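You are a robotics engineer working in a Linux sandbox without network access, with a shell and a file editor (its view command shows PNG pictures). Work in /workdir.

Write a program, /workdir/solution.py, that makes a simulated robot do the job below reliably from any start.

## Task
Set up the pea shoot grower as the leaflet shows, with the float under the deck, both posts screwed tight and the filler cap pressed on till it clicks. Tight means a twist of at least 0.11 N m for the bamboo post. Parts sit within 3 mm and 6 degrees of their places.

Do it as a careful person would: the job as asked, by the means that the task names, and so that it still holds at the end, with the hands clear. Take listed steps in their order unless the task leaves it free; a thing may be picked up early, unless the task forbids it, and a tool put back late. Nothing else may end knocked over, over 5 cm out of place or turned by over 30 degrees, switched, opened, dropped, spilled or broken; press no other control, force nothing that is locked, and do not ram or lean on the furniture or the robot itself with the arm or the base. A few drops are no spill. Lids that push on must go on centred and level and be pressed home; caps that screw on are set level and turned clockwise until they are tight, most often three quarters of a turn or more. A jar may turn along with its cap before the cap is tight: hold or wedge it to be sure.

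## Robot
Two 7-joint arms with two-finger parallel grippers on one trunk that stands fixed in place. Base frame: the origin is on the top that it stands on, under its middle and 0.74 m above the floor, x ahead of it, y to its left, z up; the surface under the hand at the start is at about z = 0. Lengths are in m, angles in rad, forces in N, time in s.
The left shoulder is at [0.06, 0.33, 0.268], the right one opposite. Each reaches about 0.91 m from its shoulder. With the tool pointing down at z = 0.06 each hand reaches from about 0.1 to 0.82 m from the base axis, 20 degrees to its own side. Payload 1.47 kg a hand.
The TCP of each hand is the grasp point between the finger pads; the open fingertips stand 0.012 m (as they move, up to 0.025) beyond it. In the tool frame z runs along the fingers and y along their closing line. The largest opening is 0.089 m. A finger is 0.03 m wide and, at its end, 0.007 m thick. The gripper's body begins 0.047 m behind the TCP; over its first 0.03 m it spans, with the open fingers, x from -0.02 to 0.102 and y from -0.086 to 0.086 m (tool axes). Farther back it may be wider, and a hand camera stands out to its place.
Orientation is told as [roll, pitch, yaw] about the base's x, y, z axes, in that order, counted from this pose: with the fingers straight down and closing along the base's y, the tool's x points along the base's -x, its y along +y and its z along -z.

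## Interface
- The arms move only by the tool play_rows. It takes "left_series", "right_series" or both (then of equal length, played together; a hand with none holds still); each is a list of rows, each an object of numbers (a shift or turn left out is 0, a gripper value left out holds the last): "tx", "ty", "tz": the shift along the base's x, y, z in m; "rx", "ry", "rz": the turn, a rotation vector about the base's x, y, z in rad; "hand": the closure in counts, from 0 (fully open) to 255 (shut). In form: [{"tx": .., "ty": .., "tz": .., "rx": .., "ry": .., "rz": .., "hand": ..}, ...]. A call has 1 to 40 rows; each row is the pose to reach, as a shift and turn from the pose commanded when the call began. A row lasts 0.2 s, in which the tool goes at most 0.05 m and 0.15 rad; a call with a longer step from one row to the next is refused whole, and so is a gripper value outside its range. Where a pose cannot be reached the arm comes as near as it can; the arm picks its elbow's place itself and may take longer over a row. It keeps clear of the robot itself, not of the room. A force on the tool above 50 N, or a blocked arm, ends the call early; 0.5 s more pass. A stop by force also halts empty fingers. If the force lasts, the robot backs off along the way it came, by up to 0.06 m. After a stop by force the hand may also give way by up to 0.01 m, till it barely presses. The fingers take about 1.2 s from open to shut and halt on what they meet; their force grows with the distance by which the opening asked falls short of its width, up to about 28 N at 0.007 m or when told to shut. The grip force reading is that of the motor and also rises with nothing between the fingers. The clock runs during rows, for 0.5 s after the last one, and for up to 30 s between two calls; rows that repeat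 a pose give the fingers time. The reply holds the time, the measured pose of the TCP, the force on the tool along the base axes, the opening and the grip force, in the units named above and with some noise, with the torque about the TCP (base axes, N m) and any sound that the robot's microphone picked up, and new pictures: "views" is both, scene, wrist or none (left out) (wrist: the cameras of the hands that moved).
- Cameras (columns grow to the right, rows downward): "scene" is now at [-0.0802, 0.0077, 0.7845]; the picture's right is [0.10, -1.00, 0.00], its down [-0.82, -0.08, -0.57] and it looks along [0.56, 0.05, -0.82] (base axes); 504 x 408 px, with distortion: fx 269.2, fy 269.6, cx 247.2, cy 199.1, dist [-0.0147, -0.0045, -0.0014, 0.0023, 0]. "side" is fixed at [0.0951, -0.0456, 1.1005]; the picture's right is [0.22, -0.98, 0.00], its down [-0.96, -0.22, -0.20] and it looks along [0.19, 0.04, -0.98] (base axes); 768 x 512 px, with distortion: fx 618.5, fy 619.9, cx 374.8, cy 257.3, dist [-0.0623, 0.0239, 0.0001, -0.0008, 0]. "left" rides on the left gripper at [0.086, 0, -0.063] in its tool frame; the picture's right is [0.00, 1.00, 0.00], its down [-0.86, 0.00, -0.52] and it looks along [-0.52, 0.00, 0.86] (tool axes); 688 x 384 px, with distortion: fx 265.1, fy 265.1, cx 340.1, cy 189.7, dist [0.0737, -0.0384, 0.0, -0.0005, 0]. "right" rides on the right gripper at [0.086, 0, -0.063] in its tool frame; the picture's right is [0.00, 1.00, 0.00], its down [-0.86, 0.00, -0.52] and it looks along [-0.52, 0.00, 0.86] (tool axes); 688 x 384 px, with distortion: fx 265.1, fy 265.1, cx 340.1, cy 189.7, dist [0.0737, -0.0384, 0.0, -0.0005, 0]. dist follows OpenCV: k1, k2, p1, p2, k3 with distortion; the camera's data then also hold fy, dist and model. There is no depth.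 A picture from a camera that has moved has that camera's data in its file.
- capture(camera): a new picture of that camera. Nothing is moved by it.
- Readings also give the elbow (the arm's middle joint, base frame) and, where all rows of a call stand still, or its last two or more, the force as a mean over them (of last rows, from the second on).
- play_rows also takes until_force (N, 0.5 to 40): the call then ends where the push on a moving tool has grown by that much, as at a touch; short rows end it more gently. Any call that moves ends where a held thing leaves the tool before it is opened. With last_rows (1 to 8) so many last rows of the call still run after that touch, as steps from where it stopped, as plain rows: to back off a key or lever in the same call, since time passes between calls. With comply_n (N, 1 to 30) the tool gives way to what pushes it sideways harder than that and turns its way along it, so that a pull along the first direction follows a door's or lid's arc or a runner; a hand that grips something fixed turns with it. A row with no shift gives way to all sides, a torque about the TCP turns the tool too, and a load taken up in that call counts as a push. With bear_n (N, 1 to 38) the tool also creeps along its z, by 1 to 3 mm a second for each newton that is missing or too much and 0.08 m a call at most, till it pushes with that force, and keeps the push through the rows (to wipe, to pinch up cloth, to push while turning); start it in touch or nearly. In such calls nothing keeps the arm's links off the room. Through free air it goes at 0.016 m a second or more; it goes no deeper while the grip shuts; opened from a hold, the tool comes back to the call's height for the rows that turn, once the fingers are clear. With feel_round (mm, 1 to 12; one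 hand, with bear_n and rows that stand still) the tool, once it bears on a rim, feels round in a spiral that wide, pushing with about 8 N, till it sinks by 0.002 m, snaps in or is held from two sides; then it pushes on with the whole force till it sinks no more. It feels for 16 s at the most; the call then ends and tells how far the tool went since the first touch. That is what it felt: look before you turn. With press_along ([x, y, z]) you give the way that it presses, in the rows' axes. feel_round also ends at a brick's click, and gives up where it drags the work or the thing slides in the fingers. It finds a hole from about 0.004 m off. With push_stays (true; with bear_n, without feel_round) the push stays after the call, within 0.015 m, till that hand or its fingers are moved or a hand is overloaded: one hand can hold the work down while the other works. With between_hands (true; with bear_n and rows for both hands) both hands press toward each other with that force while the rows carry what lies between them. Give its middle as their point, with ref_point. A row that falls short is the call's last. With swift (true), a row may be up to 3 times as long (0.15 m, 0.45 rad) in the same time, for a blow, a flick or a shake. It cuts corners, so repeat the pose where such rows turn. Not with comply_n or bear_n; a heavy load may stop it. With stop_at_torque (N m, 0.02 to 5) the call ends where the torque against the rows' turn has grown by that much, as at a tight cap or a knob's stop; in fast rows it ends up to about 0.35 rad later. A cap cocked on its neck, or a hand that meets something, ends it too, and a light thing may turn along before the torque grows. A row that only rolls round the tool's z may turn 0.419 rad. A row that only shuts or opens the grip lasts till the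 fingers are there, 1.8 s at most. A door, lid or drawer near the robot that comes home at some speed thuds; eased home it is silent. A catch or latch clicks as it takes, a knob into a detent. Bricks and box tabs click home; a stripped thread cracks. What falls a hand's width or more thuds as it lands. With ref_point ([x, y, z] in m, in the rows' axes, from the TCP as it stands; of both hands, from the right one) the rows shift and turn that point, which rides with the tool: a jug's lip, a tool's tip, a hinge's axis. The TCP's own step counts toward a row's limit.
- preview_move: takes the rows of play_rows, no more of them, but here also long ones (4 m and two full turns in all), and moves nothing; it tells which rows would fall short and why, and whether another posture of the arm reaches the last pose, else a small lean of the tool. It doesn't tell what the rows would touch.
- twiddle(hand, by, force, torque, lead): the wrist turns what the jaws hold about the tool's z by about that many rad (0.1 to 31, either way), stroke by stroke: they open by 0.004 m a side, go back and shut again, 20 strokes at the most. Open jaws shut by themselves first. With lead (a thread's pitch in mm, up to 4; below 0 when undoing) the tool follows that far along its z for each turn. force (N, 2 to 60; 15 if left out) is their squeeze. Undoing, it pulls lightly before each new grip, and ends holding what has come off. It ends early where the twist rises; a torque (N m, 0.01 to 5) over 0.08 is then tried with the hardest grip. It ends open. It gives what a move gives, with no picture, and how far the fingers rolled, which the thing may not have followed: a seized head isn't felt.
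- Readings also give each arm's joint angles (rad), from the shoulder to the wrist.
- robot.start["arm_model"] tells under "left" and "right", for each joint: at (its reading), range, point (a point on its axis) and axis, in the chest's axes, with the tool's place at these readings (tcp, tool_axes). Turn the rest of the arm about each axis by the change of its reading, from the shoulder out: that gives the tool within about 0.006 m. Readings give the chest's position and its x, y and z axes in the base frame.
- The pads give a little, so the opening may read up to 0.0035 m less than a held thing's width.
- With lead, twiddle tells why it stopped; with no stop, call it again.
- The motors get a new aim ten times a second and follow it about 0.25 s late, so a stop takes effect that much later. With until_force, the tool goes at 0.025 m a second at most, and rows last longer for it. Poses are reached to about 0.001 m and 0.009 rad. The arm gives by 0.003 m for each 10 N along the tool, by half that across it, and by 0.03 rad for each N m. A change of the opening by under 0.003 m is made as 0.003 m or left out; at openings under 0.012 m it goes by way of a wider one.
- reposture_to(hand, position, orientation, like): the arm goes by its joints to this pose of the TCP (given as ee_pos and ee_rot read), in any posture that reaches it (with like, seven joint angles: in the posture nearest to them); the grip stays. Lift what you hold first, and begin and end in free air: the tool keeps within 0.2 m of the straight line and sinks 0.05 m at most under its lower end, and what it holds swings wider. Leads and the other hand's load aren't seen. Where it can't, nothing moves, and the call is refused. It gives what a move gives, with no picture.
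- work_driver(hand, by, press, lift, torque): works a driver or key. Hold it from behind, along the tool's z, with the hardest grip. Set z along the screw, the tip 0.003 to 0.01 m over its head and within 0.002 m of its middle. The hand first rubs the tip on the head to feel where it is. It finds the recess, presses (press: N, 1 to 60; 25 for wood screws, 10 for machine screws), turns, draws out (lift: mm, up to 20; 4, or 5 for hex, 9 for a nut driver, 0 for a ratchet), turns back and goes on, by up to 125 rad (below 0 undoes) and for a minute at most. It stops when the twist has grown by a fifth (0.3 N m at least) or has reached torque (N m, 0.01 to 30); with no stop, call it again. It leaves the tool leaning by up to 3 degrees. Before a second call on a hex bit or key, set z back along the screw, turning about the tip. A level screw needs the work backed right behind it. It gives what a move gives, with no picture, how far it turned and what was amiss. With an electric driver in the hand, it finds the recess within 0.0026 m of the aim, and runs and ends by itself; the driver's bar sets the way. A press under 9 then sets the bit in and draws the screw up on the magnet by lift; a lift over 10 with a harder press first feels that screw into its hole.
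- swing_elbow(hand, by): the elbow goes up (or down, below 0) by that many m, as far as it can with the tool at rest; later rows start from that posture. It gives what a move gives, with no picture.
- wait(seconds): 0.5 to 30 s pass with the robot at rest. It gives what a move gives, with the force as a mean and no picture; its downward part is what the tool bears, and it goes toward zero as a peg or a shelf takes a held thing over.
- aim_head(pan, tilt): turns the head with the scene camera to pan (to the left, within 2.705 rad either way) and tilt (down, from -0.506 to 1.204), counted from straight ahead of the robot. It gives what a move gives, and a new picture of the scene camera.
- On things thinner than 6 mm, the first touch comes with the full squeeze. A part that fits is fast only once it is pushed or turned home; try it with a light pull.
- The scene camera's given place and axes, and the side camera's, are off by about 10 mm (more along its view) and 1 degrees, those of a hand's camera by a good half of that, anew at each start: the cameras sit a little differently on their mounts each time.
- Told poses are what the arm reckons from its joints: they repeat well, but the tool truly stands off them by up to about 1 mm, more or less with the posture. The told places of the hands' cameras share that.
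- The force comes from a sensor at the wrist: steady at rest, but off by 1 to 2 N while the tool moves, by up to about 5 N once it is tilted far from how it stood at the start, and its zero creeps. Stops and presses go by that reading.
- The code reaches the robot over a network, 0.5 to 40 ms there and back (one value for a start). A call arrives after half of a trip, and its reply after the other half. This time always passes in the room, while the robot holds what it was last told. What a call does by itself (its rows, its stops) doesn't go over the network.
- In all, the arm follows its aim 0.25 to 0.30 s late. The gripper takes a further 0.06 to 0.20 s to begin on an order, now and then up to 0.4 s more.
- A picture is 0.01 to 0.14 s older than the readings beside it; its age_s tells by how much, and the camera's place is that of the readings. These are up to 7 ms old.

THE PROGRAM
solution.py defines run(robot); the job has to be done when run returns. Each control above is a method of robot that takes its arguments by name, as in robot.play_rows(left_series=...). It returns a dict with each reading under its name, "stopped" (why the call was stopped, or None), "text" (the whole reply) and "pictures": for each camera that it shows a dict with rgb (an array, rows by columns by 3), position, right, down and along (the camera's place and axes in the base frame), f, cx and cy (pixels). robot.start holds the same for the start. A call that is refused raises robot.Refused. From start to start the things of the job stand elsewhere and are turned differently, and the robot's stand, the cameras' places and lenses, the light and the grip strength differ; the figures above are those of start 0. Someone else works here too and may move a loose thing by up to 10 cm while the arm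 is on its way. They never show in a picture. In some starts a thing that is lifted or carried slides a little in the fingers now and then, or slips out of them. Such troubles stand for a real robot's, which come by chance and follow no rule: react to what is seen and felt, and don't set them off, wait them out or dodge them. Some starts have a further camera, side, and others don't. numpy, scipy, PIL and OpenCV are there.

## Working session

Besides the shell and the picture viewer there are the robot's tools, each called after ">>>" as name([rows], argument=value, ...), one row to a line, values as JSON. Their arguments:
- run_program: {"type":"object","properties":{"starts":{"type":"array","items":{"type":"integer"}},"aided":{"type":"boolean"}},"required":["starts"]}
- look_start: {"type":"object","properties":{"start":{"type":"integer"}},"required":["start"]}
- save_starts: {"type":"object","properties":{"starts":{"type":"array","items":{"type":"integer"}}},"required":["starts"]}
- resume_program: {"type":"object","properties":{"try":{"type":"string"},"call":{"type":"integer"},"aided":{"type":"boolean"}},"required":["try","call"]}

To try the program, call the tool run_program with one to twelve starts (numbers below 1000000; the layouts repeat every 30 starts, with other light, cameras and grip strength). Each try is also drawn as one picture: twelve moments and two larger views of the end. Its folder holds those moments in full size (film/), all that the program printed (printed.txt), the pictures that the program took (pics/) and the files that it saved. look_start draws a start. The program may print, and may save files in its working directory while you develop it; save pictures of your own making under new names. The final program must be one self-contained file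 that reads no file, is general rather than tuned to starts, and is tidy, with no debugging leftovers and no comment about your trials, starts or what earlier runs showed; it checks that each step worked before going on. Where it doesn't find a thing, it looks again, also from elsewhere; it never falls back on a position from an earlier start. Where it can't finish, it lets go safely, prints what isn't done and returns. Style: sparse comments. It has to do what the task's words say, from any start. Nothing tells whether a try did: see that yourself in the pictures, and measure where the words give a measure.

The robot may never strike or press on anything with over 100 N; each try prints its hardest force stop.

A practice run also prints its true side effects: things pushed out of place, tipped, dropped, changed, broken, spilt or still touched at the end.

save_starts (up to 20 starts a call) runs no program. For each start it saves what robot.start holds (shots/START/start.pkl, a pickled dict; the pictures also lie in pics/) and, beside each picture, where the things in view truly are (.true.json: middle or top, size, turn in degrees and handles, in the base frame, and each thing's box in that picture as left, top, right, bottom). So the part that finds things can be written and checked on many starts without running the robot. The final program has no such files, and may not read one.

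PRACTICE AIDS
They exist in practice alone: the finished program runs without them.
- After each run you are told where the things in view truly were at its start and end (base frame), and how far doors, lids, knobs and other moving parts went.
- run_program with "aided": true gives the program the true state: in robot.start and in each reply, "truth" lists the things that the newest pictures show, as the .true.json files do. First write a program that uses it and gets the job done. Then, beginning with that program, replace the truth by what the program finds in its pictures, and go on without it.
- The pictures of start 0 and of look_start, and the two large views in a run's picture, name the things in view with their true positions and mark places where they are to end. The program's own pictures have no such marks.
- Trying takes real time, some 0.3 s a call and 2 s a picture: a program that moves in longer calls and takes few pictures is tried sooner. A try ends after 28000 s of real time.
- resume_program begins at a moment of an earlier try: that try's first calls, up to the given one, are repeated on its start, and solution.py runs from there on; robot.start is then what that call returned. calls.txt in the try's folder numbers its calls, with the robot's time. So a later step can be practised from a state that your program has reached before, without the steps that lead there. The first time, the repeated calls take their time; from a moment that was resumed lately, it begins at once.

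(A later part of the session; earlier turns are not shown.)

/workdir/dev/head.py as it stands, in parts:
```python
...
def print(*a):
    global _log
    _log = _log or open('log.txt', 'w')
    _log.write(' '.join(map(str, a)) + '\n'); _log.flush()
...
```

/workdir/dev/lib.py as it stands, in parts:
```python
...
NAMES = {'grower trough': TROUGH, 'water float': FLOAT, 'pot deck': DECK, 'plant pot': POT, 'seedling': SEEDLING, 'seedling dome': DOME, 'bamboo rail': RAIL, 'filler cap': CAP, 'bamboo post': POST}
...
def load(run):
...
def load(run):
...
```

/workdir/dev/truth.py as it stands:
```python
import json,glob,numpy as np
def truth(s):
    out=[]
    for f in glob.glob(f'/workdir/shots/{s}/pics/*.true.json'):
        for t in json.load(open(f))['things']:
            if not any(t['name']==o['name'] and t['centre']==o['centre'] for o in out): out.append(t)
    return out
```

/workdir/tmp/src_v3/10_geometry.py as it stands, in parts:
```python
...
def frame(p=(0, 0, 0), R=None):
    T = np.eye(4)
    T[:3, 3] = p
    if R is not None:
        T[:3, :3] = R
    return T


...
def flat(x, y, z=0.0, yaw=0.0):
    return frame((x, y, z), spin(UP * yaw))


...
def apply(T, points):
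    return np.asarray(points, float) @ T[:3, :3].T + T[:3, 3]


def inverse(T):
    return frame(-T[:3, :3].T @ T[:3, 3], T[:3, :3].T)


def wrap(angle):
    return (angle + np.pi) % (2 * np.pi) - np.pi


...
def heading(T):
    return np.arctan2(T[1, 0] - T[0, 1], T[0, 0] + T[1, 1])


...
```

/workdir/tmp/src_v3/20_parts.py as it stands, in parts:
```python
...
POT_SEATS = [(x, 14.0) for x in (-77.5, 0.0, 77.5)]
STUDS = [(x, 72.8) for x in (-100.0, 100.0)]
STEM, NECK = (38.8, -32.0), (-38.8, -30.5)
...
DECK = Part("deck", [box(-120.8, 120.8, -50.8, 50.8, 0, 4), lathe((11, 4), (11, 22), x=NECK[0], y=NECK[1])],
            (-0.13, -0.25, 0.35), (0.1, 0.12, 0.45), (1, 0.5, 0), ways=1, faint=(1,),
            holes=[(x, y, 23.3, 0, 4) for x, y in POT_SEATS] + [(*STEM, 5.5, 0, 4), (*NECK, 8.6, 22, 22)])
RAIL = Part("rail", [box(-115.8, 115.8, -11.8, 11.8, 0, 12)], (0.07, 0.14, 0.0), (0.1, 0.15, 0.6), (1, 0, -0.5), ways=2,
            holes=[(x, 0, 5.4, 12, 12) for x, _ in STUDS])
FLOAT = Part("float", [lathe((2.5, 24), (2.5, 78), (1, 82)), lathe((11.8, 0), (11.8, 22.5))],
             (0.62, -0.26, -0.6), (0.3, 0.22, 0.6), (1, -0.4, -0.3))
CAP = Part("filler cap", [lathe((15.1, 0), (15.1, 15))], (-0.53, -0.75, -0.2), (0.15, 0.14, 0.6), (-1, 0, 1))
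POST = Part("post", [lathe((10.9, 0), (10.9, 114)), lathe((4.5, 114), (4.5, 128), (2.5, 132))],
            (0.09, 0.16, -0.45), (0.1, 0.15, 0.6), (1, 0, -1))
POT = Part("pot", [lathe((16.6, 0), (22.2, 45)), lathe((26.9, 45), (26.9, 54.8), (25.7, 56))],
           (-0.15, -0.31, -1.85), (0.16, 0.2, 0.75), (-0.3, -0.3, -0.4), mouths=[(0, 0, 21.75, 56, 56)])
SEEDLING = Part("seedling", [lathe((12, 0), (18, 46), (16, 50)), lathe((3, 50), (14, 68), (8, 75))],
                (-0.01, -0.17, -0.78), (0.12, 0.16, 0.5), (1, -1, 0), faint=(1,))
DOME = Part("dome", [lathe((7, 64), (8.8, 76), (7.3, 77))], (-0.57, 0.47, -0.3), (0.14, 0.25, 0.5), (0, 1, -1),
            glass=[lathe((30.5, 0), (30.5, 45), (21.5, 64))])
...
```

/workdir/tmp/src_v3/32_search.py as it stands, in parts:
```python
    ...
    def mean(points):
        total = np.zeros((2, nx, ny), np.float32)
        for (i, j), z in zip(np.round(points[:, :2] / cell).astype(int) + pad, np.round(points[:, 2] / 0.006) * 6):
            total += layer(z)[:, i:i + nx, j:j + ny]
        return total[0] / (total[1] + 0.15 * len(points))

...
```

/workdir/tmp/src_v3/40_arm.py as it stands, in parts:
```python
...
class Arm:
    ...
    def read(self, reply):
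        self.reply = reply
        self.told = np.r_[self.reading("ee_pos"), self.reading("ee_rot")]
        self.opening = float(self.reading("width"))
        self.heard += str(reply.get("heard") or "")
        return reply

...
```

```bash
cd /workdir && python3 dev/final.py 027_start{47,48,50,51,52,53,55,56,58,59,71,74} | sed 's/027_start//' ; python3 dev/sum.py 027_start47 027_start74 | grep -E "^(seed|##)"; python3 dev/sum.py 027_start56 | grep deck; python3 dev/sum.py 027_start{47,48,50,51,52,53,55,56,58,59,71,74} | grep -E "^(deck|rail|fill|post)" | cut -c1-330
```

```text
47 floa(0.5,0.4,0) deck(-0.2,0.9,0) fill(-0.6,-0.0,0) post(-0.0,-0.4,0) post(0.5,-0.9,0) pot(-0.6,-0.1,0) pot(0.8,-0.1,0) pot(1.3,-0.1,0) seed(-0.6,-0.1,0) seed(-0.2,0.0,0) seed(2.3,-0.2,0) dome(0.3,-1.2,0) dome(0.7,-1.1,0) dome(-0.7,0.2,0) rail(-0.2,-0.1,-0)
48 floa(-0.7,-0.3,-0) deck(-0.9,-0.5,-0) fill(-1.5,-0.2,-0) post(-0.3,-1.1,-0) post(-0.2,-0.7,-0) pot(-1.6,0.7,-0) pot(-1.6,-0.6,-0) pot(-0.0,-0.3,-0) seed(-0.3,1.3,-0) seed(-1.3,0.4,-0) seed(0.3,0.7,-0) dome(-2.5,1.0,-0)!! dome(-0.3,0.1,-0) dome(-0.0,-0.3,-0) rail(-1.2,-0.6,1 t1)
50 floa(0.2,1.3,0) deck(1.2,1.4,0) fill(0.7,1.0,0) post(-0.3,-0.3,0) post(0.1,-0.0,0) pot(0.4,2.2,0) pot(0.9,1.4,0) pot(1.0,1.5,0) seed(-0.5,1.8,0) seed(0.0,1.0,0) seed(2.7,-0.0,0)!! dome(0.4,2.2,0) dome(1.9,1.7,0) dome(1.4,0.5,0) rail(0.2,0.5,-0)
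51 floa(0.1,-0.4,0) deck(-0.2,0.4,0) fill(-1.1,0.1,0) post(-0.3,-1.3,0) post(0.1,-1.3,0) pot(-1.2,-0.2,0) pot(-1.5,-0.6,0) pot(-1.3,0.8,0) seed(0.7,-0.7,0) seed(-1.2,0.3,0) seed(-0.3,0.5,0) dome(-0.9,0.8,0) dome(-1.5,-0.6,0) dome(-1.3,0.8,0) rail(0.7,-0.5,-0)
52 floa(0.4,0.5,0) deck(-0.4,0.7,0) fill(0.1,0.3,0) post(0.2,-0.8,0) post(-0.4,-0.6,0) pot(0.4,1.1,0) pot(-0.2,0.0,0) pot(1.6,0.4,0) seed(1.3,0.9,0) seed(1.7,-0.4,0) seed(0.6,0.6,0) dome(-0.6,1.4,0) dome(-0.2,0.0,0) dome(0.6,0.6,0) rail(-0.4,-0.1,-0)
53 floa(0.2,-0.3,0) deck(1.2,-0.6,0) fill(1.1,-1.7,0) post(0.2,-0.5,0) post(0.2,-0.7,0) pot(0.0,-0.7,0) pot(1.5,-0.7,0) pot(0.7,-0.8,0) seed(-2.2,-0.9,0) seed(3.7,-0.5,0)!! seed(0.1,0.5,0) dome(-0.9,-0.4,0) dome(1.5,-0.7,0) dome(0.1,0.5,0) rail(0.1,0.5,-0)
55 floa(0.8,-0.3,0) deck(1.9,1.0,0) fill(1.4,0.8,0) post(0.5,-0.7,0) post(0.5,-0.9,0) pot(0.5,0.7,0) pot(1.0,1.0,0) pot(1.5,2.3,0)!! seed(-0.5,0.7,0) seed(0.0,1.0,0) seed(-0.5,3.3,0)!! dome(0.5,-0.3,0) dome(1.0,2.0,0) dome(0.5,1.3,0) rail(1.5,-0.8,-0)
56 floa(0.7,0.7,0) deck(1.5,-1.1,0) fill(1.2,-1.3,0) post(-0.0,-0.1,0) post(0.8,-0.5,0) pot(1.4,0.5,0) pot(1.0,-0.0,0) pot(1.5,-0.6,0) seed(1.4,0.5,0) seed(-0.0,0.0,0) seed(2.5,-0.7,0) dome(0.4,0.6,0) dome(1.0,1.0,0) dome(2.5,-0.7,0) rail(-0.1,0.2,0)
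58 floa(-0.1,-0.6,0) deck(1.1,-1.1,0) fill(1.2,-1.0,0) post(0.3,-1.0,0) post(0.3,-1.4,0) pot(0.7,-0.7,0) pot(1.1,-0.7,0) pot(0.7,-1.2,0) seed(-0.4,1.0,0) seed(-1.1,-0.9,0) seed(0.2,-0.4,0) dome(-0.2,-1.2,0) dome(1.7,-1.5,0) dome(0.7,-1.2,0) rail(0.2,-0.1,2 t1)
59 floa(-0.5,-1.1,-0) deck(-0.3,0.2,-0) fill(-1.2,-0.8,-0) post(0.1,-0.7,-0) post(-1.0,-0.7,-0) pot(-0.9,0.5,-0) pot(0.4,-0.4,-0) pot(-1.0,0.2,-0) seed(-0.9,0.5,-0) seed(-1.0,-0.7,-0) seed(0.4,0.6,-0) dome(-0.9,0.5,-0) dome(-0.5,0.1,-0) dome(-1.0,0.2,-0) rail(-0.2,-1.4,-1)
71 floa(0.1,0.2,0) deck(0.4,0.9,0) fill(0.4,0.6,0) post(0.2,-0.9,0) post(-0.1,-0.9,0) pot(-1.0,1.0,0) pot(0.1,2.0,0) pot(0.0,1.1,0) seed(-2.0,1.1,0) seed(1.1,1.9,0) seed(1.0,1.0,0) dome(-0.0,0.9,0) dome(0.0,1.0,0) dome(0.1,2.1,0) rail(0.6,-0.5,-0)
74 floa(-0.3,-0.4,0) deck(-1.2,0.3,0) fill(-1.3,-0.1,0) post(-0.2,-0.8,0) post(0.1,-0.5,0) pot(-0.4,0.1,0) pot(-0.2,-1.2,0) pot(-0.1,1.1,0) seed(-0.2,2.3,0) seed(0.3,-0.4,0) seed(-0.1,1.1,0) dome(0.4,-0.5,0) dome(-0.2,-1.2,0) dome(0.7,0.6,0) rail(-0.1,-0.7,-0)
##### 027_start47
seed cl 0.98/0.24/0.4 ih [0. 0.1 0.] [0.1 -0. 0.] 0.31 !! it is not in the fingers as it should be PV cl 1.00/0.14/0.7 ih [0.1 0.1 0.3] [0.1 -0.1 0.] 0.42 lo [-0.5 -0.0 -0.2] CK [0.3 -0.0] 0.88/0.12
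seed cl 1.00/0.24/0.6 ih [0.1 -0.1 0.2] [-0. -0. -0.] 0.36 lo [-0.1 0.8 -0.2] CK [0.0 0.4] 0.94/0.13
seed cl 0.98/0.21/1.2 ih [-0. -0.1 -0.7] [-0. 0. -0.] 0.39 lo [0.3 -0.3 -0.3] CK [1.3 -0.4] 0.80/0.20
##### 027_start74
seed cl 0.90/0.42/0.3 ih [0.1 0. 0.7] [0. -0.2 -0.] 0.67 lo [-0.6 -0.2 -0.5] CK [-0.1 1.2] 1.00/0.42
seed cl 1.00/0.41/0.2 ih [0.1 -0. 0.6] [-0. -0.1 -0.] 0.72 lo [0.3 0.3 0.0] CK [0.6 0.2] 0.68/0.39
seed cl 0.97/0.43/0.1 ih [0. -0.1 0.] [-0.1 -0. 0.] 0.27 !! it is not in the fingers as it should be cl 0.97/0.39/0.4 ih [0.1 0.1 0.8] [0.1 -0.2 -0.] 0.62 lo [-0.5 -0.6 -0.0] CK [-0.3 0.3] 0.76/0.34
deck cl 0.98/0.64/0.7 ih [-0. -0. -0.] [-0.1 0.5 -0.2] 0.11 !! it is not in the fingers as it should be cl 0.85/0.64/1.0 ih [0.3 -0.1 -0.2] [-0.6 -0.3 -0.7] 0.79 lo [0.4 -0.8 0.9] ih [1.2 -1.2 0.7] [0.8 1.1 -0.3] 0.72 CK [0.7 0.7] 0.91/0.41
deck cl 0.87/0.70/1.2 ih [-0.2 0.7 -1.6] [0.6 0.1 -0.2] 0.76 lo [-0.0 0.1 -0.4] ih [0.2 0.1 0.1] [-0. -0.4 -0.1] 0.84 CK [0.4 -0.5] 0.91/0.41
fill cl 0.88/0.25/1.0 ih [0. 0.1 -0.5] [0. 0.1 0.] 0.92 lo [-0.4 0.5 -1.5] CK [-0.1 0.4] 0.90/0.19 HEARD snap@27 CK [-0.8 -0.4] 0.84/0.41
post cl 0.90/0.56/0.9 ih [-0. 0.2 -0.1] [0. 0.1 0.] 0.82 lo [-0.1 0.2 0.7] CK [2.2 -0.6] 0.99/0.55 TW 18.483 CK [-0.5 -1.0] 0.89/0.53
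post cl 1.00/0.49/0.8 ih [0. 0.2 -0.2] [-0.1 0. -0.] 0.81 lo [0.6 -0.1 -0.1] CK [0.1 0.1] 0.93/0.67 TW 18.658 CK [0.3 -1.2] 0.99/0.55
rail cl 0.98/0.72/1.1 ih [0.2 0.3 -0.3] [-0. -0.7 -0.1] 0.60 lo [-0.6 0.2 -0.5] ih [0. 0.1 -0.1] [-0. 0.1 0.1] 0.54 CK [-0.0 -0.3] 0.54/0.58
deck cl 0.94/0.82/0.2 ih [0.1 0.6 -0.6] [0.4 0.3 -0.2] 0.80 lo [-0.2 0.1 -1.9] ih [0.1 0. 0.1] [0.2 -0.2 -0.1] 0.79 CK [0.4 0.3] 0.96/0.69
fill cl 0.94/0.38/0.6 ih [0.2 0.1 0.7] [0.1 -0. 0.] 1.00 lo [-0.2 0.1 -1.4] CK [-0.0 0.4] 1.00/0.49 HEARD snap@16 CK [-0.4 0.1] 0.85/0.51
post cl 1.00/0.55/0.6 ih [-0.1 0.2 -0.] [0.3 0.3 -0.] 0.88 lo [0.3 -0.1 -0.3] CK [0.1 -0.7] 0.99/0.72 TW 18.815 CK [0.2 -1.3] 0.93/0.55
post cl 1.00/0.41/0.6 ih [-0. 0.1 0.1] [0.2 0.2 0.] 0.80 lo [0.0 0.3 -0.7] CK [0.2 -0.6] 0.88/0.34 TW 18.64 CK [0.5 -1.3] 0.92/0.33
rail cl 0.98/0.72/0.3 ih [0.1 0.4 -0.2] [-0. -0.1 -0.] 0.56 lo [0.3 -0.1 0.0] ih [0.1 0.1 0.2] [-0. 0.3 0.] 0.65 CK [-0.5 0.5] 0.61/0.47
deck cl 0.93/0.75/0.2 ih [0.1 0.6 -0.7] [0.4 0.1 0.] 0.83 lo [0.1 0.4 -0.0] ih [0.1 -0. 0.] [0. 0. -0.2] 0.86 CK [0.6 0.1] 0.95/0.58
fill cl 0.95/0.14/0.7 ih [0. 0.2 0.] [0.1 0. -0.] 0.92 lo [0.2 -0.1 -1.5] CK [0.1 0.3] 1.00/0.65 HEARD snap@16 CK [0.1 -0.4] 0.98/0.61
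post cl 1.00/0.48/0.9 ih [-0. 0.2 0.3] [-0. 0.2 0.] 0.86 lo [-0.3 0.6 0.4] CK [-1.0 -0.7] 0.97/0.48 TW 18.378 CK [-0.5 -0.8] 0.95/0.39
post cl 1.00/0.46/1.0 ih [0. 0.3 0.6] [0. 0.1 0.] 0.89 lo [0.5 0.2 0.4] CK [0.2 -1.0] 1.00/0.33 TW 18.623 CK [-0.1 -1.3] 0.86/0.46
rail cl 0.97/0.58/0.8 ih [0.1 0. -0.4] [0. -0.1 -0.4] 0.54 lo [-0.1 -0.2 2.7] ih [0.1 0.1 -0.3] [-0. -0.6 0.] 0.54 ih [0. 0.1 -0.4] [0. -0.6 0.] 0.53 lo [-1.1 -0.4 13.7] lo [-0.4 -0.0 6.8] lo [0.1 0.3 1.9] ih [0.1 0.1 -0.4] [0. -0.6 0.] 0.60 CK [-0.0 0.8] 0.80/0.41
deck cl 0.94/0.80/0.4 ih [-0.1 0.7 -0.7] [0.5 0.2 -0.1] 0.83 lo [-0.3 0.5 -1.1] ih [0.1 0. 0.] [0.1 -0.4 -0.3] 0.78 CK [-0.2 0.3] 0.98/0.66
fill cl 0.98/0.30/0.3 ih [0.1 0.2 -0.] [0.1 0.1 0.] 0.96 lo [0.3 -0.4 -1.6] CK [-0.2 0.2] 1.00/0.50 HEARD snap@16 CK [-0.5 -0.2] 0.92/0.49
post cl 0.94/0.53/0.5 ih [-0. 0.2 0.3] [0.1 0.1 0.] 0.86 lo [0.0 -0.1 -0.5] CK [-0.1 -0.6] 1.00/0.68 TW 18.396 CK [0.3 -0.8] 0.95/0.58
post cl 1.00/0.44/0.5 ih [-0. 0.1 -0.2] [-0. 0. -0.] 0.79 lo [-0.2 -0.5 -1.0] CK [-0.0 -0.6] 0.88/0.21 TW 18.658 CK [0.3 -1.4] 0.97/0.26
rail cl 0.96/0.71/0.5 ih [0. 0.5 -0.5] [-0. 0. -0.4] 0.61 lo [-0.6 0.4 -1.7] ih [-0.1 0. -0.1] [0. 0.1 0.1] 0.49 CK [1.5 0.1] 0.62/0.39
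deck cl 0.93/0.80/0.7 ih [0. 0.7 -0.4] [0.3 0.2 -0.1] 0.83 lo [-0.4 -0.3 -1.0] ih [0. 0. -0.] [0. -0.2 -0.1] 0.87 CK [-0.0 -0.6] 0.96/0.73
fill cl 0.96/0.38/0.2 ih [0.1 0.2 0.2] [0.1 0. 0.] 0.95 lo [-0.4 0.8 6.0] ih [0.1 0.1 0.] [0. 0. -0.] 0.96 lo [0.8 -0.4 -1.1] CK [0.4 0.4] 0.97/0.39 HEARD snap@27 CK [-0.5 -0.0] 0.97/0.53
post cl 0.93/0.54/0.1 ih [-0. 0.1 0.5] [0. 0.1 -0.] 0.87 lo [0.0 0.5 -0.4] CK [0.0 -0.7] 0.99/0.64 TW 18.466 CK [-0.2 -1.0] 0.95/0.52
post cl 0.94/0.51/0.5 ih [-0.1 0.1 -0.3] [0.1 0.1 0.] 0.83 lo [0.2 0.3 -0.9] CK [0.4 -0.5] 0.95/0.62 TW 18.64 CK [-0.1 -0.9] 0.98/0.53
rail cl 0.96/0.70/0.3 ih [0.1 0.2 0.3] [-0. -0.3 -0.2] 0.60 lo [-0.6 0.2 -1.0] ih [0. 0.1 0.2] [-0. -0.2 0.1] 0.51 CK [-0.0 0.2] 0.44/0.45
deck cl 0.92/0.80/0.8 ih [-0.2 0.8 -0.7] [0.4 0.1 -0.3] 0.80 lo [0.4 0.4 -0.8] ih [0.1 0. 0.1] [0.1 -0.6 -0.3] 0.80 CK [0.3 0.2] 0.97/0.41
fill cl 0.99/0.36/0.2 ih [0. 0.3 -0.3] [0.1 0.1 0.] 1.00 lo [-0.7 0.7 6.4] ih [-0. 0.2 0.5] [0.1 -0.1 -0.] 0.84 lo [-0.1 -0.4 -0.7] CK [0.2 0.0] 1.00/0.61 HEARD snap@16 CK [-0.1 0.0] 1.00/0.57
post cl 0.99/0.52/0.7 ih [-0.1 0.2 0.2] [0.2 0.3 0.] 0.89 lo [0.2 -0.5 -0.2] CK [-0.3 -1.0] 0.99/0.48 TW 18.396 CK [-0.2 -1.2] 0.70/0.39
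post cl 0.98/0.42/0.7 ih [-0.1 0.2 0.3] [0.1 0.4 0.] 0.88 lo [-0.5 -0.5 7.1] ih [0. 0.3 0.3] [-0.2 -0.1 0.] 0.81 lo [-1.2 -0.7 -0.6] CK [0.5 -0.7] 0.97/0.11 TW 18.675 CK [-0.0 -1.3] 0.99/0.31
rail cl 0.95/0.76/1.2 ih [-0. 0.5 -0.2] [-0. -0.4 0.2] 0.62 lo [0.3 0.1 -1.8] ih [-0. -0. 0.] [-0. 0. -0.] 0.46 CK [0.0 0.3] 0.53/0.22
deck cl 0.93/0.77/0.7 ih [-0.2 0.8 -0.8] [0.5 0.3 -0.2] 0.84 lo [-0.0 0.4 8.1] ih [0. -0. -0.1] [-0.2 -0.6 -0.1] 0.83 lo [0.6 0.5 8.1] ih [-0. 0. 0.] [-0.1 -0.1 -0.1] 0.84 lo [0.4 0.1 8.2] ih [0.1 -0. 0.] [-0. -0.1 -0.] 0.83 lo [0.4 -0.0 -0.1] ih [-0. 0. 0.1] [-0.1 0.1 -0.1] 0.84 CK [0.8 -0.4] 0.97/0.59
fill cl 1.00/0.25/0.4 ih [0. 0.2 -0.] [0.1 0. 0.] 1.00 lo [-0.2 0.1 -0.9] CK [0.3 -0.3] 1.00/0.38 HEARD snap@27 CK [0.2 -0.4] 1.00/0.64
post cl 0.99/0.50/1.1 ih [-0. 0.2 -0.3] [-0.1 0. -0.] 0.82 lo [-0.7 0.1 -0.1] CK [-0.7 -0.1] 0.86/0.47 TW 18.797 CK [-1.2 -0.8] 0.92/0.39
post cl 1.00/0.43/1.2 ih [-0.1 0.2 -0.2] [-0. 0.2 -0.] 0.86 lo [-0.7 0.4 0.1] CK [0.2 -0.7] 0.97/0.38 TW 18.378 CK [0.3 -1.0] 0.90/0.41
rail cl 1.00/0.55/0.6 ih [-0.2 0.5 -0.2] [-0. -0.3 -0.3] 0.81 lo [-0.3 -0.3 0.1] ih [-0. 0. -0.1] [0. -0.2 0.] 0.80 CK [0.0 0.2] 0.93/0.51
deck cl 0.98/0.64/0.7 ih [-0. -0. -0.] [-0.1 0.5 -0.2] 0.11 !! it is not in the fingers as it should be cl 0.85/0.64/1.0 ih [0.3 -0.1 -0.2] [-0.6 -0.3 -0.7] 0.79 lo [0.4 -0.8 0.9] ih [1.2 -1.2 0.7] [0.8 1.1 -0.3] 0.72 CK [0.7 0.7] 0.91/0.41
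fill cl 0.97/-0.13/0.4 ih [-0. 0. 0.] [0. -0. 0.] 0.75 lo [0.9 -0.4 -1.1] CK [0.3 -0.4] 1.00/0.46 HEARD snap@27 CK [0.4 -0.0] 1.00/0.27
post cl 0.98/0.44/0.6 ih [-0. 0.1 0.7] [-0.3 0.2 0.] 0.87 lo [0.3 0.2 0.8] CK [-0.4 -0.2] 0.95/0.24 TW 18.396 CK [-0.8 0.1] 0.97/0.43
post cl 0.96/0.42/0.2 ih [-0.1 0.1 0.6] [-0.2 0.3 -0.] 0.82 lo [-0.7 0.3 10.5] ih [-0. 0.1 0.3] [-0. 0.1 0.] 0.81 lo [0.1 -1.0 0.9] CK [0.9 -0.4] 0.87/0.20 TW 18.64 CK [0.6 0.1] 0.97/0.20
rail cl 0.97/0.65/0.2 ih [0.2 0.1 0.4] [-0. -0.5 -0.2] 0.83 lo [0.6 -0.6 8.9] lo [-0.3 0.2 -0.2] ih [0. -0. 0.2] [0. -0.1 -0.1] 0.78 CK [1.3 0.5] 0.81/0.39
deck cl 0.93/0.77/0.3 ih [-0. 0.4 -0.8] [0.4 0.2 -0.1] 0.77 lo [-0.6 0.3 6.1] ih [-0. 0. -0.] [-0.2 -1. -0.2] 0.78 lo [-0.6 0.8 6.6] ih [-0. 0. 0.1] [-0. -0.5 -0.2] 0.78 lo [-0.7 0.6 4.5] lo [0.2 0.5 5.1] lo [0.0 0.1 -0.7] ih [0.1 0. 0.4] [0.1 -0.1 -0.4] 0.80 CK [-0.4 -0.2] 0.93/0.73
fill cl 0.89/0.35/1.1 ih [0.1 0. 0.1] [0. 0. 0.] 0.98 lo [-0.3 0.1 -1.1] CK [-0.6 -0.2] 0.98/0.52 HEARD snap@16 CK [-0.1 -0.3] 0.97/0.47
post cl 0.98/0.52/1.8 ih [-0. 0.1 0.7] [0.2 0.3 0.] 0.82 lo [0.3 -0.5 0.6] CK [-1.4 -1.1] 0.96/0.59 TW 18.5 CK [-1.8 -1.6] 0.97/0.64
post cl 1.00/0.45/1.2 ih [0. 0. 0.1] [-0.3 0. 0.] 0.81 lo [-0.6 -0.2 0.1] CK [-0.6 -1.0] 0.93/0.52 TW 18.675 CK [-0.5 -1.0] 0.94/0.57
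rail cl 0.98/0.64/1.2 ih [0.1 0. -0.1] [-0. -0.3 0.] 0.61 lo [-0.3 -0.5 2.1] ih [-0. -0.1 0.1] [0. -0.1 -0.] 0.71 CK [1.4 0.5] 0.84/0.55
deck cl 0.91/0.73/0.3 ih [-0.4 0.7 -0.7] [0.3 0.2 -0.1] 0.74 lo [0.2 0.6 -0.6] ih [0. -0. -0.] [0.1 -0.2 -0.2] 0.82 CK [0.4 0.3] 0.96/0.50
fill cl 0.92/0.20/0.6 ih [0.1 0.1 0.1] [0. 0. 0.] 0.98 lo [-0.1 -0.3 -1.6] CK [-0.2 0.3] 0.95/0.69 HEARD snap@16 CK [-0.5 -0.3] 0.97/0.56
post cl 0.97/0.48/0.4 ih [-0.1 0.1 0.2] [-0. 0.2 0.] 0.85 lo [0.0 0.3 0.2] CK [-0.1 -0.5] 1.00/0.52 TW 18.815 CK [-0.3 -0.9] 0.86/0.39
post cl 1.00/0.42/0.7 ih [-0. 0.1 -0.1] [-0. 0.1 0.] 0.85 lo [0.4 -0.8 -0.4] CK [0.6 -0.7] 1.00/0.37 TW 18.623 CK [-0.6 -1.2] 0.96/0.45
rail cl 0.97/0.63/0.3 ih [0. 0.3 -0.4] [-0. -0.5 -0.3] 0.61 lo [-0.1 -0.2 3.5] lo [0.2 0.2 -1.0] ih [0. -0. -0.1] [0. 0. -0.] 0.51 CK [-0.1 1.1] 0.52/0.44
deck cl 0.93/0.81/1.4 ih [-0.3 0.7 -0.7] [0.4 0.2 -0.2] 0.79 lo [0.1 0.5 -0.9] ih [0.1 0. 0.] [-0. -0. -0.1] 0.79 CK [-0.6 -0.4] 0.98/0.24
fill cl 1.00/0.27/0.9 ih [0.1 0.2 0.1] [0.1 0.1 -0.] 1.00 lo [0.2 0.3 -1.3] CK [0.1 0.2] 1.00/0.43 HEARD snap@27 CK [0.4 -0.1] 0.99/0.36
post cl 1.00/0.53/1.0 ih [-0.1 0.2 0.2] [0.2 0.3 -0.] 0.83 lo [0.2 -0.2 -0.2] CK [0.3 -0.4] 0.94/0.41 TW 18.727 CK [-1.1 -1.6] 0.94/0.31
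post cl 0.99/0.47/1.2 ih [-0.1 0.1 -0.1] [-0.1 0.1 0.] 0.88 lo [0.7 -0.5 -1.0] CK [0.8 -0.7] 0.96/0.26 TW 18.466 CK [0.2 -1.7] 0.60/0.20
rail cl 0.99/0.65/1.3 ih [-0. 0.2 -0.4] [-0. -0.6 -0.1] 0.80 lo [-0.6 -0.3 -0.6] ih [-0. 0. -0.1] [0. -0.1 0.] 0.85 CK [-0.0 0.7] 0.93/0.16
deck cl 0.94/0.71/0.3 ih [-0.2 0.5 -0.3] [-0.2 -0.1 -2.5] 0.92 lo [-1.3 -0.3 8.8] ih [-0. 0. 0.] [-0.3 -0.2 -0.2] 0.91 lo [-0.2 0.6 3.6] lo [0.1 0.1 3.1] ih [-0.1 0. 0.2] [1.1 -1.9 -0.3] 0.89 lo [-0.7 -0.3 5.6] ih [0.1 -0. 0.1] [-0.8 1.5 -0.7] 0.91 lo [-0.4 -0.8 0.4] ih [0. 0. 0.1] [-0.2 -0.1 -0.5] 0.92 CK [0.5 -0.1] 0.88/0.38
fill cl 1.00/0.28/0.3 ih [0.1 -0.1 0.3] [-0. 0. 0.] 1.00 lo [0.2 0.1 -0.5] CK [0.1 -0.2] 1.00/0.62 HEARD snap@27 CK [0.1 -0.3] 1.00/0.57
post cl 0.96/0.42/0.2 ih [-0. 0.1 0.1] [-0.2 -0. 0.] 0.82 lo [-0.5 0.1 -0.0] CK [-0.3 -0.5] 0.97/0.35 TW 18.675 CK [-0.3 -0.7] 0.95/0.48
post cl 1.00/0.42/0.1 ih [-0.1 -0. 0.4] [-0.1 0.2 0.] 0.89 lo [-0.0 -0.1 1.2] CK [0.2 -0.4] 0.88/0.28 TW 18.675 CK [0.6 -0.2] 0.95/0.41
rail cl 1.00/0.73/0.1 ih [-0.1 -0.1 0.] [-0. -0.8 -0.] 0.76 lo [-0.0 -0.2 0.2] ih [0. -0. -0.1] [0. -0.1 -0.] 0.69 CK [-0.4 -0.2] 0.87/0.40
```

View /workdir/runs/027_start56/film.png

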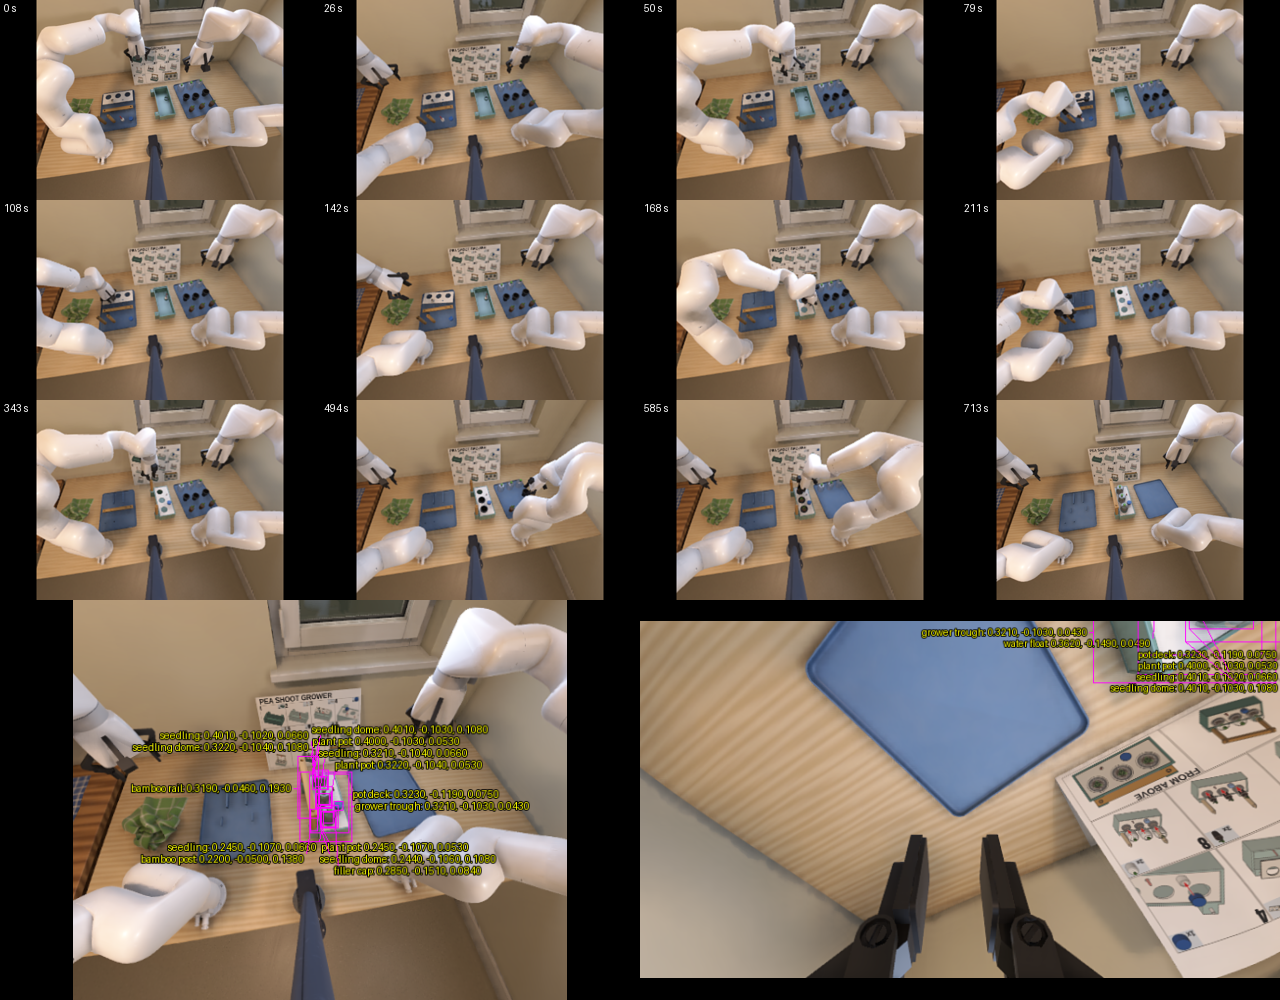

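```bash
cd /workdir && sed -i 's/(x, 72.8) for x/(x, 72.0) for x/' src/20_parts.py && cat > dev/offs.py <<'EOF'
"""Final offsets from the printed truth (works for unaided runs too)."""
exec(open('/workdir/dev/lib.py').read())
import re, os
SEATS={FLOAT:[(*STEM,49)],DECK:[(0,0,75)],CAP:[(*NECK,84)],POST:[(*s,138) for s in STUDS],POT:[(*s,53) for s in POT_SEATS],SEEDLING:[(*s,66) for s in POT_SEATS],DOME:[(*s,108) for s in POT_SEATS],RAIL:[(0,STUDS[0][1],193)]}
def trough_of(things):
    tr=[t for t in things if t['name']=='grower trough'][0]
    posts=[t for t in things if t['name']=='bamboo post' and t['centre'][2]>0.13]
    def res(x):
        T=flat(x[0],x[1],0,x[2])
        r=[(apply(T,(0,0.015,0))[:2]-tr['centre'][:2])/0.00029, [wrap(x[2]-np.radians(tr['yaw']))/np.radians(0.29)]]
        for t in posts:
            r.append(min((apply(T,np.r_[s,0]/1000)[:2]-t['centre'][:2] for s in STUDS),key=np.linalg.norm)/0.00029)
        return np.concatenate(r)
    T=flat(*tr['centre'][:2],0,np.radians(tr['yaw']))@frame((0,-0.015,0))
    x=least_squares(res,np.r_[T[:2,3],heading(T)],x_scale=[.001,.001,.01]).x
    return flat(x[0],x[1],0,x[2])
def offsets(things):
    T=trough_of(things); out={}
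    for t in things:
        p=NAMES.get(t['name'])
        if p in SEATS:
            q=apply(inverse(T),t['centre'])*1000; k=int(np.argmin([np.linalg.norm(q-s) for s in SEATS[p]]))
            out[p.name,k]=(q-SEATS[p][k],t.get('tilt',0))
    return out
def end_truth(run):
    S=pickle.load(open(f'/workdir/runs/{run}/shots.pkl','rb'))
    return max((s[3].get('truth') or [] for s in S[-3:]),key=len)
if __name__=='__main__':
    import collections; A=collections.defaultdict(list)
    for run in sys.argv[1:]:
        o=offsets(end_truth(run))
        print(run[-8:],' '.join('%s(%.1f,%.1f%s%s)%s'%(n[:2],d[0],d[1],',z%.0f'%d[2] if abs(d[2])>.5 else '',' t%d'%t if t else '','!!'*int(np.linalg.norm(d)>2.5)) for (n,k),(d,t) in sorted(o.items()) if n not in('post',)))
        for (n,k),(d,t) in o.items():
            A[n].append(d[:2])
            par={'seedling':('pot',k),'dome':('pot',k),'pot':('deck',0),'filler cap':('deck',0)}.get(n)
            if par in o: A[n+' vs parent'].append((d-o[par][0])[:2])
    for n,v in A.items():
        v=np.array(v); r=np.linalg.norm(v,axis=1); print('%-22s'%n,len(v),'mean',v.mean(0),'sd',v.std(0),'rms %.2f max %.1f'%(np.sqrt((r**2).mean()),r.max()))
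EOF
python3 dev/offs.py 027_start{47,48,50,51,52,53,55,56,58,59,71,74}; ls runs/027_start58; python3 - <<'EOF'
exec(open('/workdir/dev/offs.py').read().split("if __name__")[0])
for r in ('027_start58','027_start48','027_start47'):
    print([t for t in end_truth(r) if t['name'] in('bamboo rail',)])
print([t for t in end_truth(r) if t['name'] in('seedling',)][0])
EOF
```

```text
_start47 de(-0.4,0.8) do(0.0,-1.1) do(0.4,-1.2) do(-1.0,-0.0) fi(-1.0,-0.0) fl(0.2,0.3) po(-0.8,0.0) po(0.6,-0.2) po(1.0,-0.3) ra(-0.3,0.6) se(-0.8,0.0) se(-0.4,-0.1) se(2.0,-0.5)
_start48 de(-0.6,-0.4) do(-2.3,0.9) do(-0.1,0.1) do(0.2,-0.1) fi(-1.2,-0.2) fl(-0.3,-0.2) po(-1.3,0.6) po(-1.3,-0.5) po(0.2,-0.1) ra(-1.1,0.3,z2 t1) se(-0.1,1.2) se(-1.0,0.4) se(0.5,0.9)
_start50 de(1.3,1.0) do(0.5,1.7) do(2.0,1.3) do(1.5,0.2) fi(0.8,0.5) fl(0.3,0.9) po(0.5,1.7) po(1.0,0.9) po(1.1,1.1) ra(0.2,0.9) se(-0.4,1.3) se(0.1,0.6) se(2.8,-0.4)!!
_start51 de(-0.2,0.8) do(-0.9,1.2) do(-1.5,-0.3) do(-1.2,1.2) fi(-1.1,0.5) fl(0.2,-0.0) po(-1.2,0.2) po(-1.5,-0.3) po(-1.2,1.2) ra(0.7,0.6) se(0.7,-0.4) se(-1.2,0.7) se(-0.3,0.9)
_start52 de(-0.3,0.6) do(-0.6,1.3) do(-0.2,-0.1) do(0.6,0.5) fi(0.1,0.3) fl(0.4,0.4) po(0.4,1.1) po(-0.2,-0.1) po(1.6,0.3) ra(-0.4,0.6) se(1.4,0.9) se(1.7,-0.5) se(0.6,0.5)
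_start53 de(1.0,-0.7) do(-1.0,-0.5) do(1.3,-0.8) do(-0.0,0.4) fi(1.0,-1.9) fl(0.1,-0.4) po(-0.1,-0.9) po(1.3,-0.8) po(0.5,-0.9) ra(-0.0,1.2) se(-2.3,-1.1)!! se(3.6,-0.6)!! se(-0.0,0.4)
_start55 de(1.5,1.0) do(0.1,-0.2) do(0.6,2.0) do(0.1,1.2) fi(1.0,0.9) fl(0.3,-0.4) po(0.1,0.8) po(0.6,1.0) po(1.1,2.2) ra(1.2,-0.0) se(-0.9,0.8) se(-0.4,1.0) se(-0.9,3.2)!!
_start56 de(1.1,-1.4) do(0.1,0.3) do(0.7,0.6) do(2.2,-1.1) fi(0.9,-1.6) fl(0.3,0.3) po(1.1,0.3) po(0.6,-0.4) po(1.2,-1.1) ra(-0.3,0.7,z1) se(1.1,0.3) se(-0.4,-0.3) se(2.2,-1.1)
_start58 de(0.7,-0.8) do(-0.5,-0.8) do(1.3,-1.2) do(0.4,-1.1) fi(0.8,-0.6) fl(-0.6,-0.4) po(0.4,-0.2) po(0.8,-0.4) po(0.4,-1.1) ra(0.0,1.0,z3 t1)!! se(-0.7,1.4) se(-1.4,-0.7) se(-0.2,-0.3)
_start59 de(0.0,0.2) do(-0.6,0.4) do(-0.2,0.1) do(-0.7,0.2) fi(-0.9,-0.9) fl(-0.2,-1.1) po(-0.6,0.4) po(0.7,-0.4) po(-0.7,0.2) ra(0.0,-0.6) se(-0.6,0.4) se(-0.7,-0.8) se(0.7,0.6)
_start71 de(0.3,0.9) do(-0.1,1.1) do(-0.1,1.1) do(0.1,2.1) fi(0.3,0.7) fl(-0.0,0.3) po(-1.1,1.2) po(0.1,2.1) po(-0.0,1.1) ra(0.6,0.4) se(-2.1,1.3) se(1.1,2.0) se(1.0,1.0)
_start74 de(-1.1,0.2) do(0.5,-0.6) do(-0.2,-1.3) do(0.8,0.5) fi(-1.2,-0.2) fl(-0.3,-0.5) po(-0.4,-0.1) po(-0.2,-1.3) po(-0.1,1.0) ra(-0.0,0.0) se(-0.1,2.2) se(0.3,-0.5) se(-0.1,1.0)
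float                  12 mean [ 0.03 -0.08] sd [0.29 0.51] rms 0.59 max 1.2
deck                   12 mean [0.27 0.17] sd [0.81 0.79] rms 1.18 max 1.8
pot                    36 mean [0.14 0.23] sd [0.85 0.89] rms 1.25 max 2.5
pot vs parent          36 mean [-0.13  0.06] sd [0.81 0.7 ] rms 1.08 max 2.0
seedling               36 mean [0.14 0.44] sd [1.26 0.94] rms 1.64 max 3.6
seedling vs parent     36 mean [0.01 0.21] sd [1.18 0.69] rms 1.38 max 2.2
dome                   36 mean [0.07 0.22] sd [0.91 0.95] rms 1.34 max 2.4
dome vs parent         36 mean [-0.06 -0.01] sd [0.71 0.64] rms 0.96 max 2.0
rail                   12 mean [0.06 0.47] sd [0.56 0.48] rms 0.88 max 1.2
filler cap             12 mean [-0.04 -0.2 ] sd [0.9  0.85] rms 1.25 max 2.1
filler cap vs parent   12 mean [-0.31 -0.38] sd [0.38 0.42] rms 0.74 max 1.4
post                   24 mean [0.03 0.02] sd [0.27 0.13] rms 0.30 max 0.7
calls.txt
film
film.png
log.txt
pics
printed.txt
shots.pkl
solution.py
states.pkl
[{'name': 'bamboo rail', 'centre': [0.313, -0.034, 0.196], 'size': [0.232, 0.024, 0.012], 'yaw': 147.0, 'tilt': 1, 'foot_top_z': [0.189, 0.203]}]
[{'name': 'bamboo rail', 'centre': [0.391, 0.012, 0.195], 'size': [0.232, 0.024, 0.012], 'yaw': -162.0, 'tilt': 1, 'foot_top_z': [0.188, 0.202]}]
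[{'name': 'bamboo rail', 'centre': [0.341, -0.079, 0.193], 'size': [0.232, 0.024, 0.012], 'yaw': -171.0, 'tilt': 0, 'foot_top_z': [0.187, 0.2]}]
{'name': 'seedling', 'centre': [0.409, -0.009, 0.066], 'size': [0.036, 0.036, 0.075], 'yaw': 8.0, 'tilt': 0, 'foot_top_z': [0.029, 0.104]}
```

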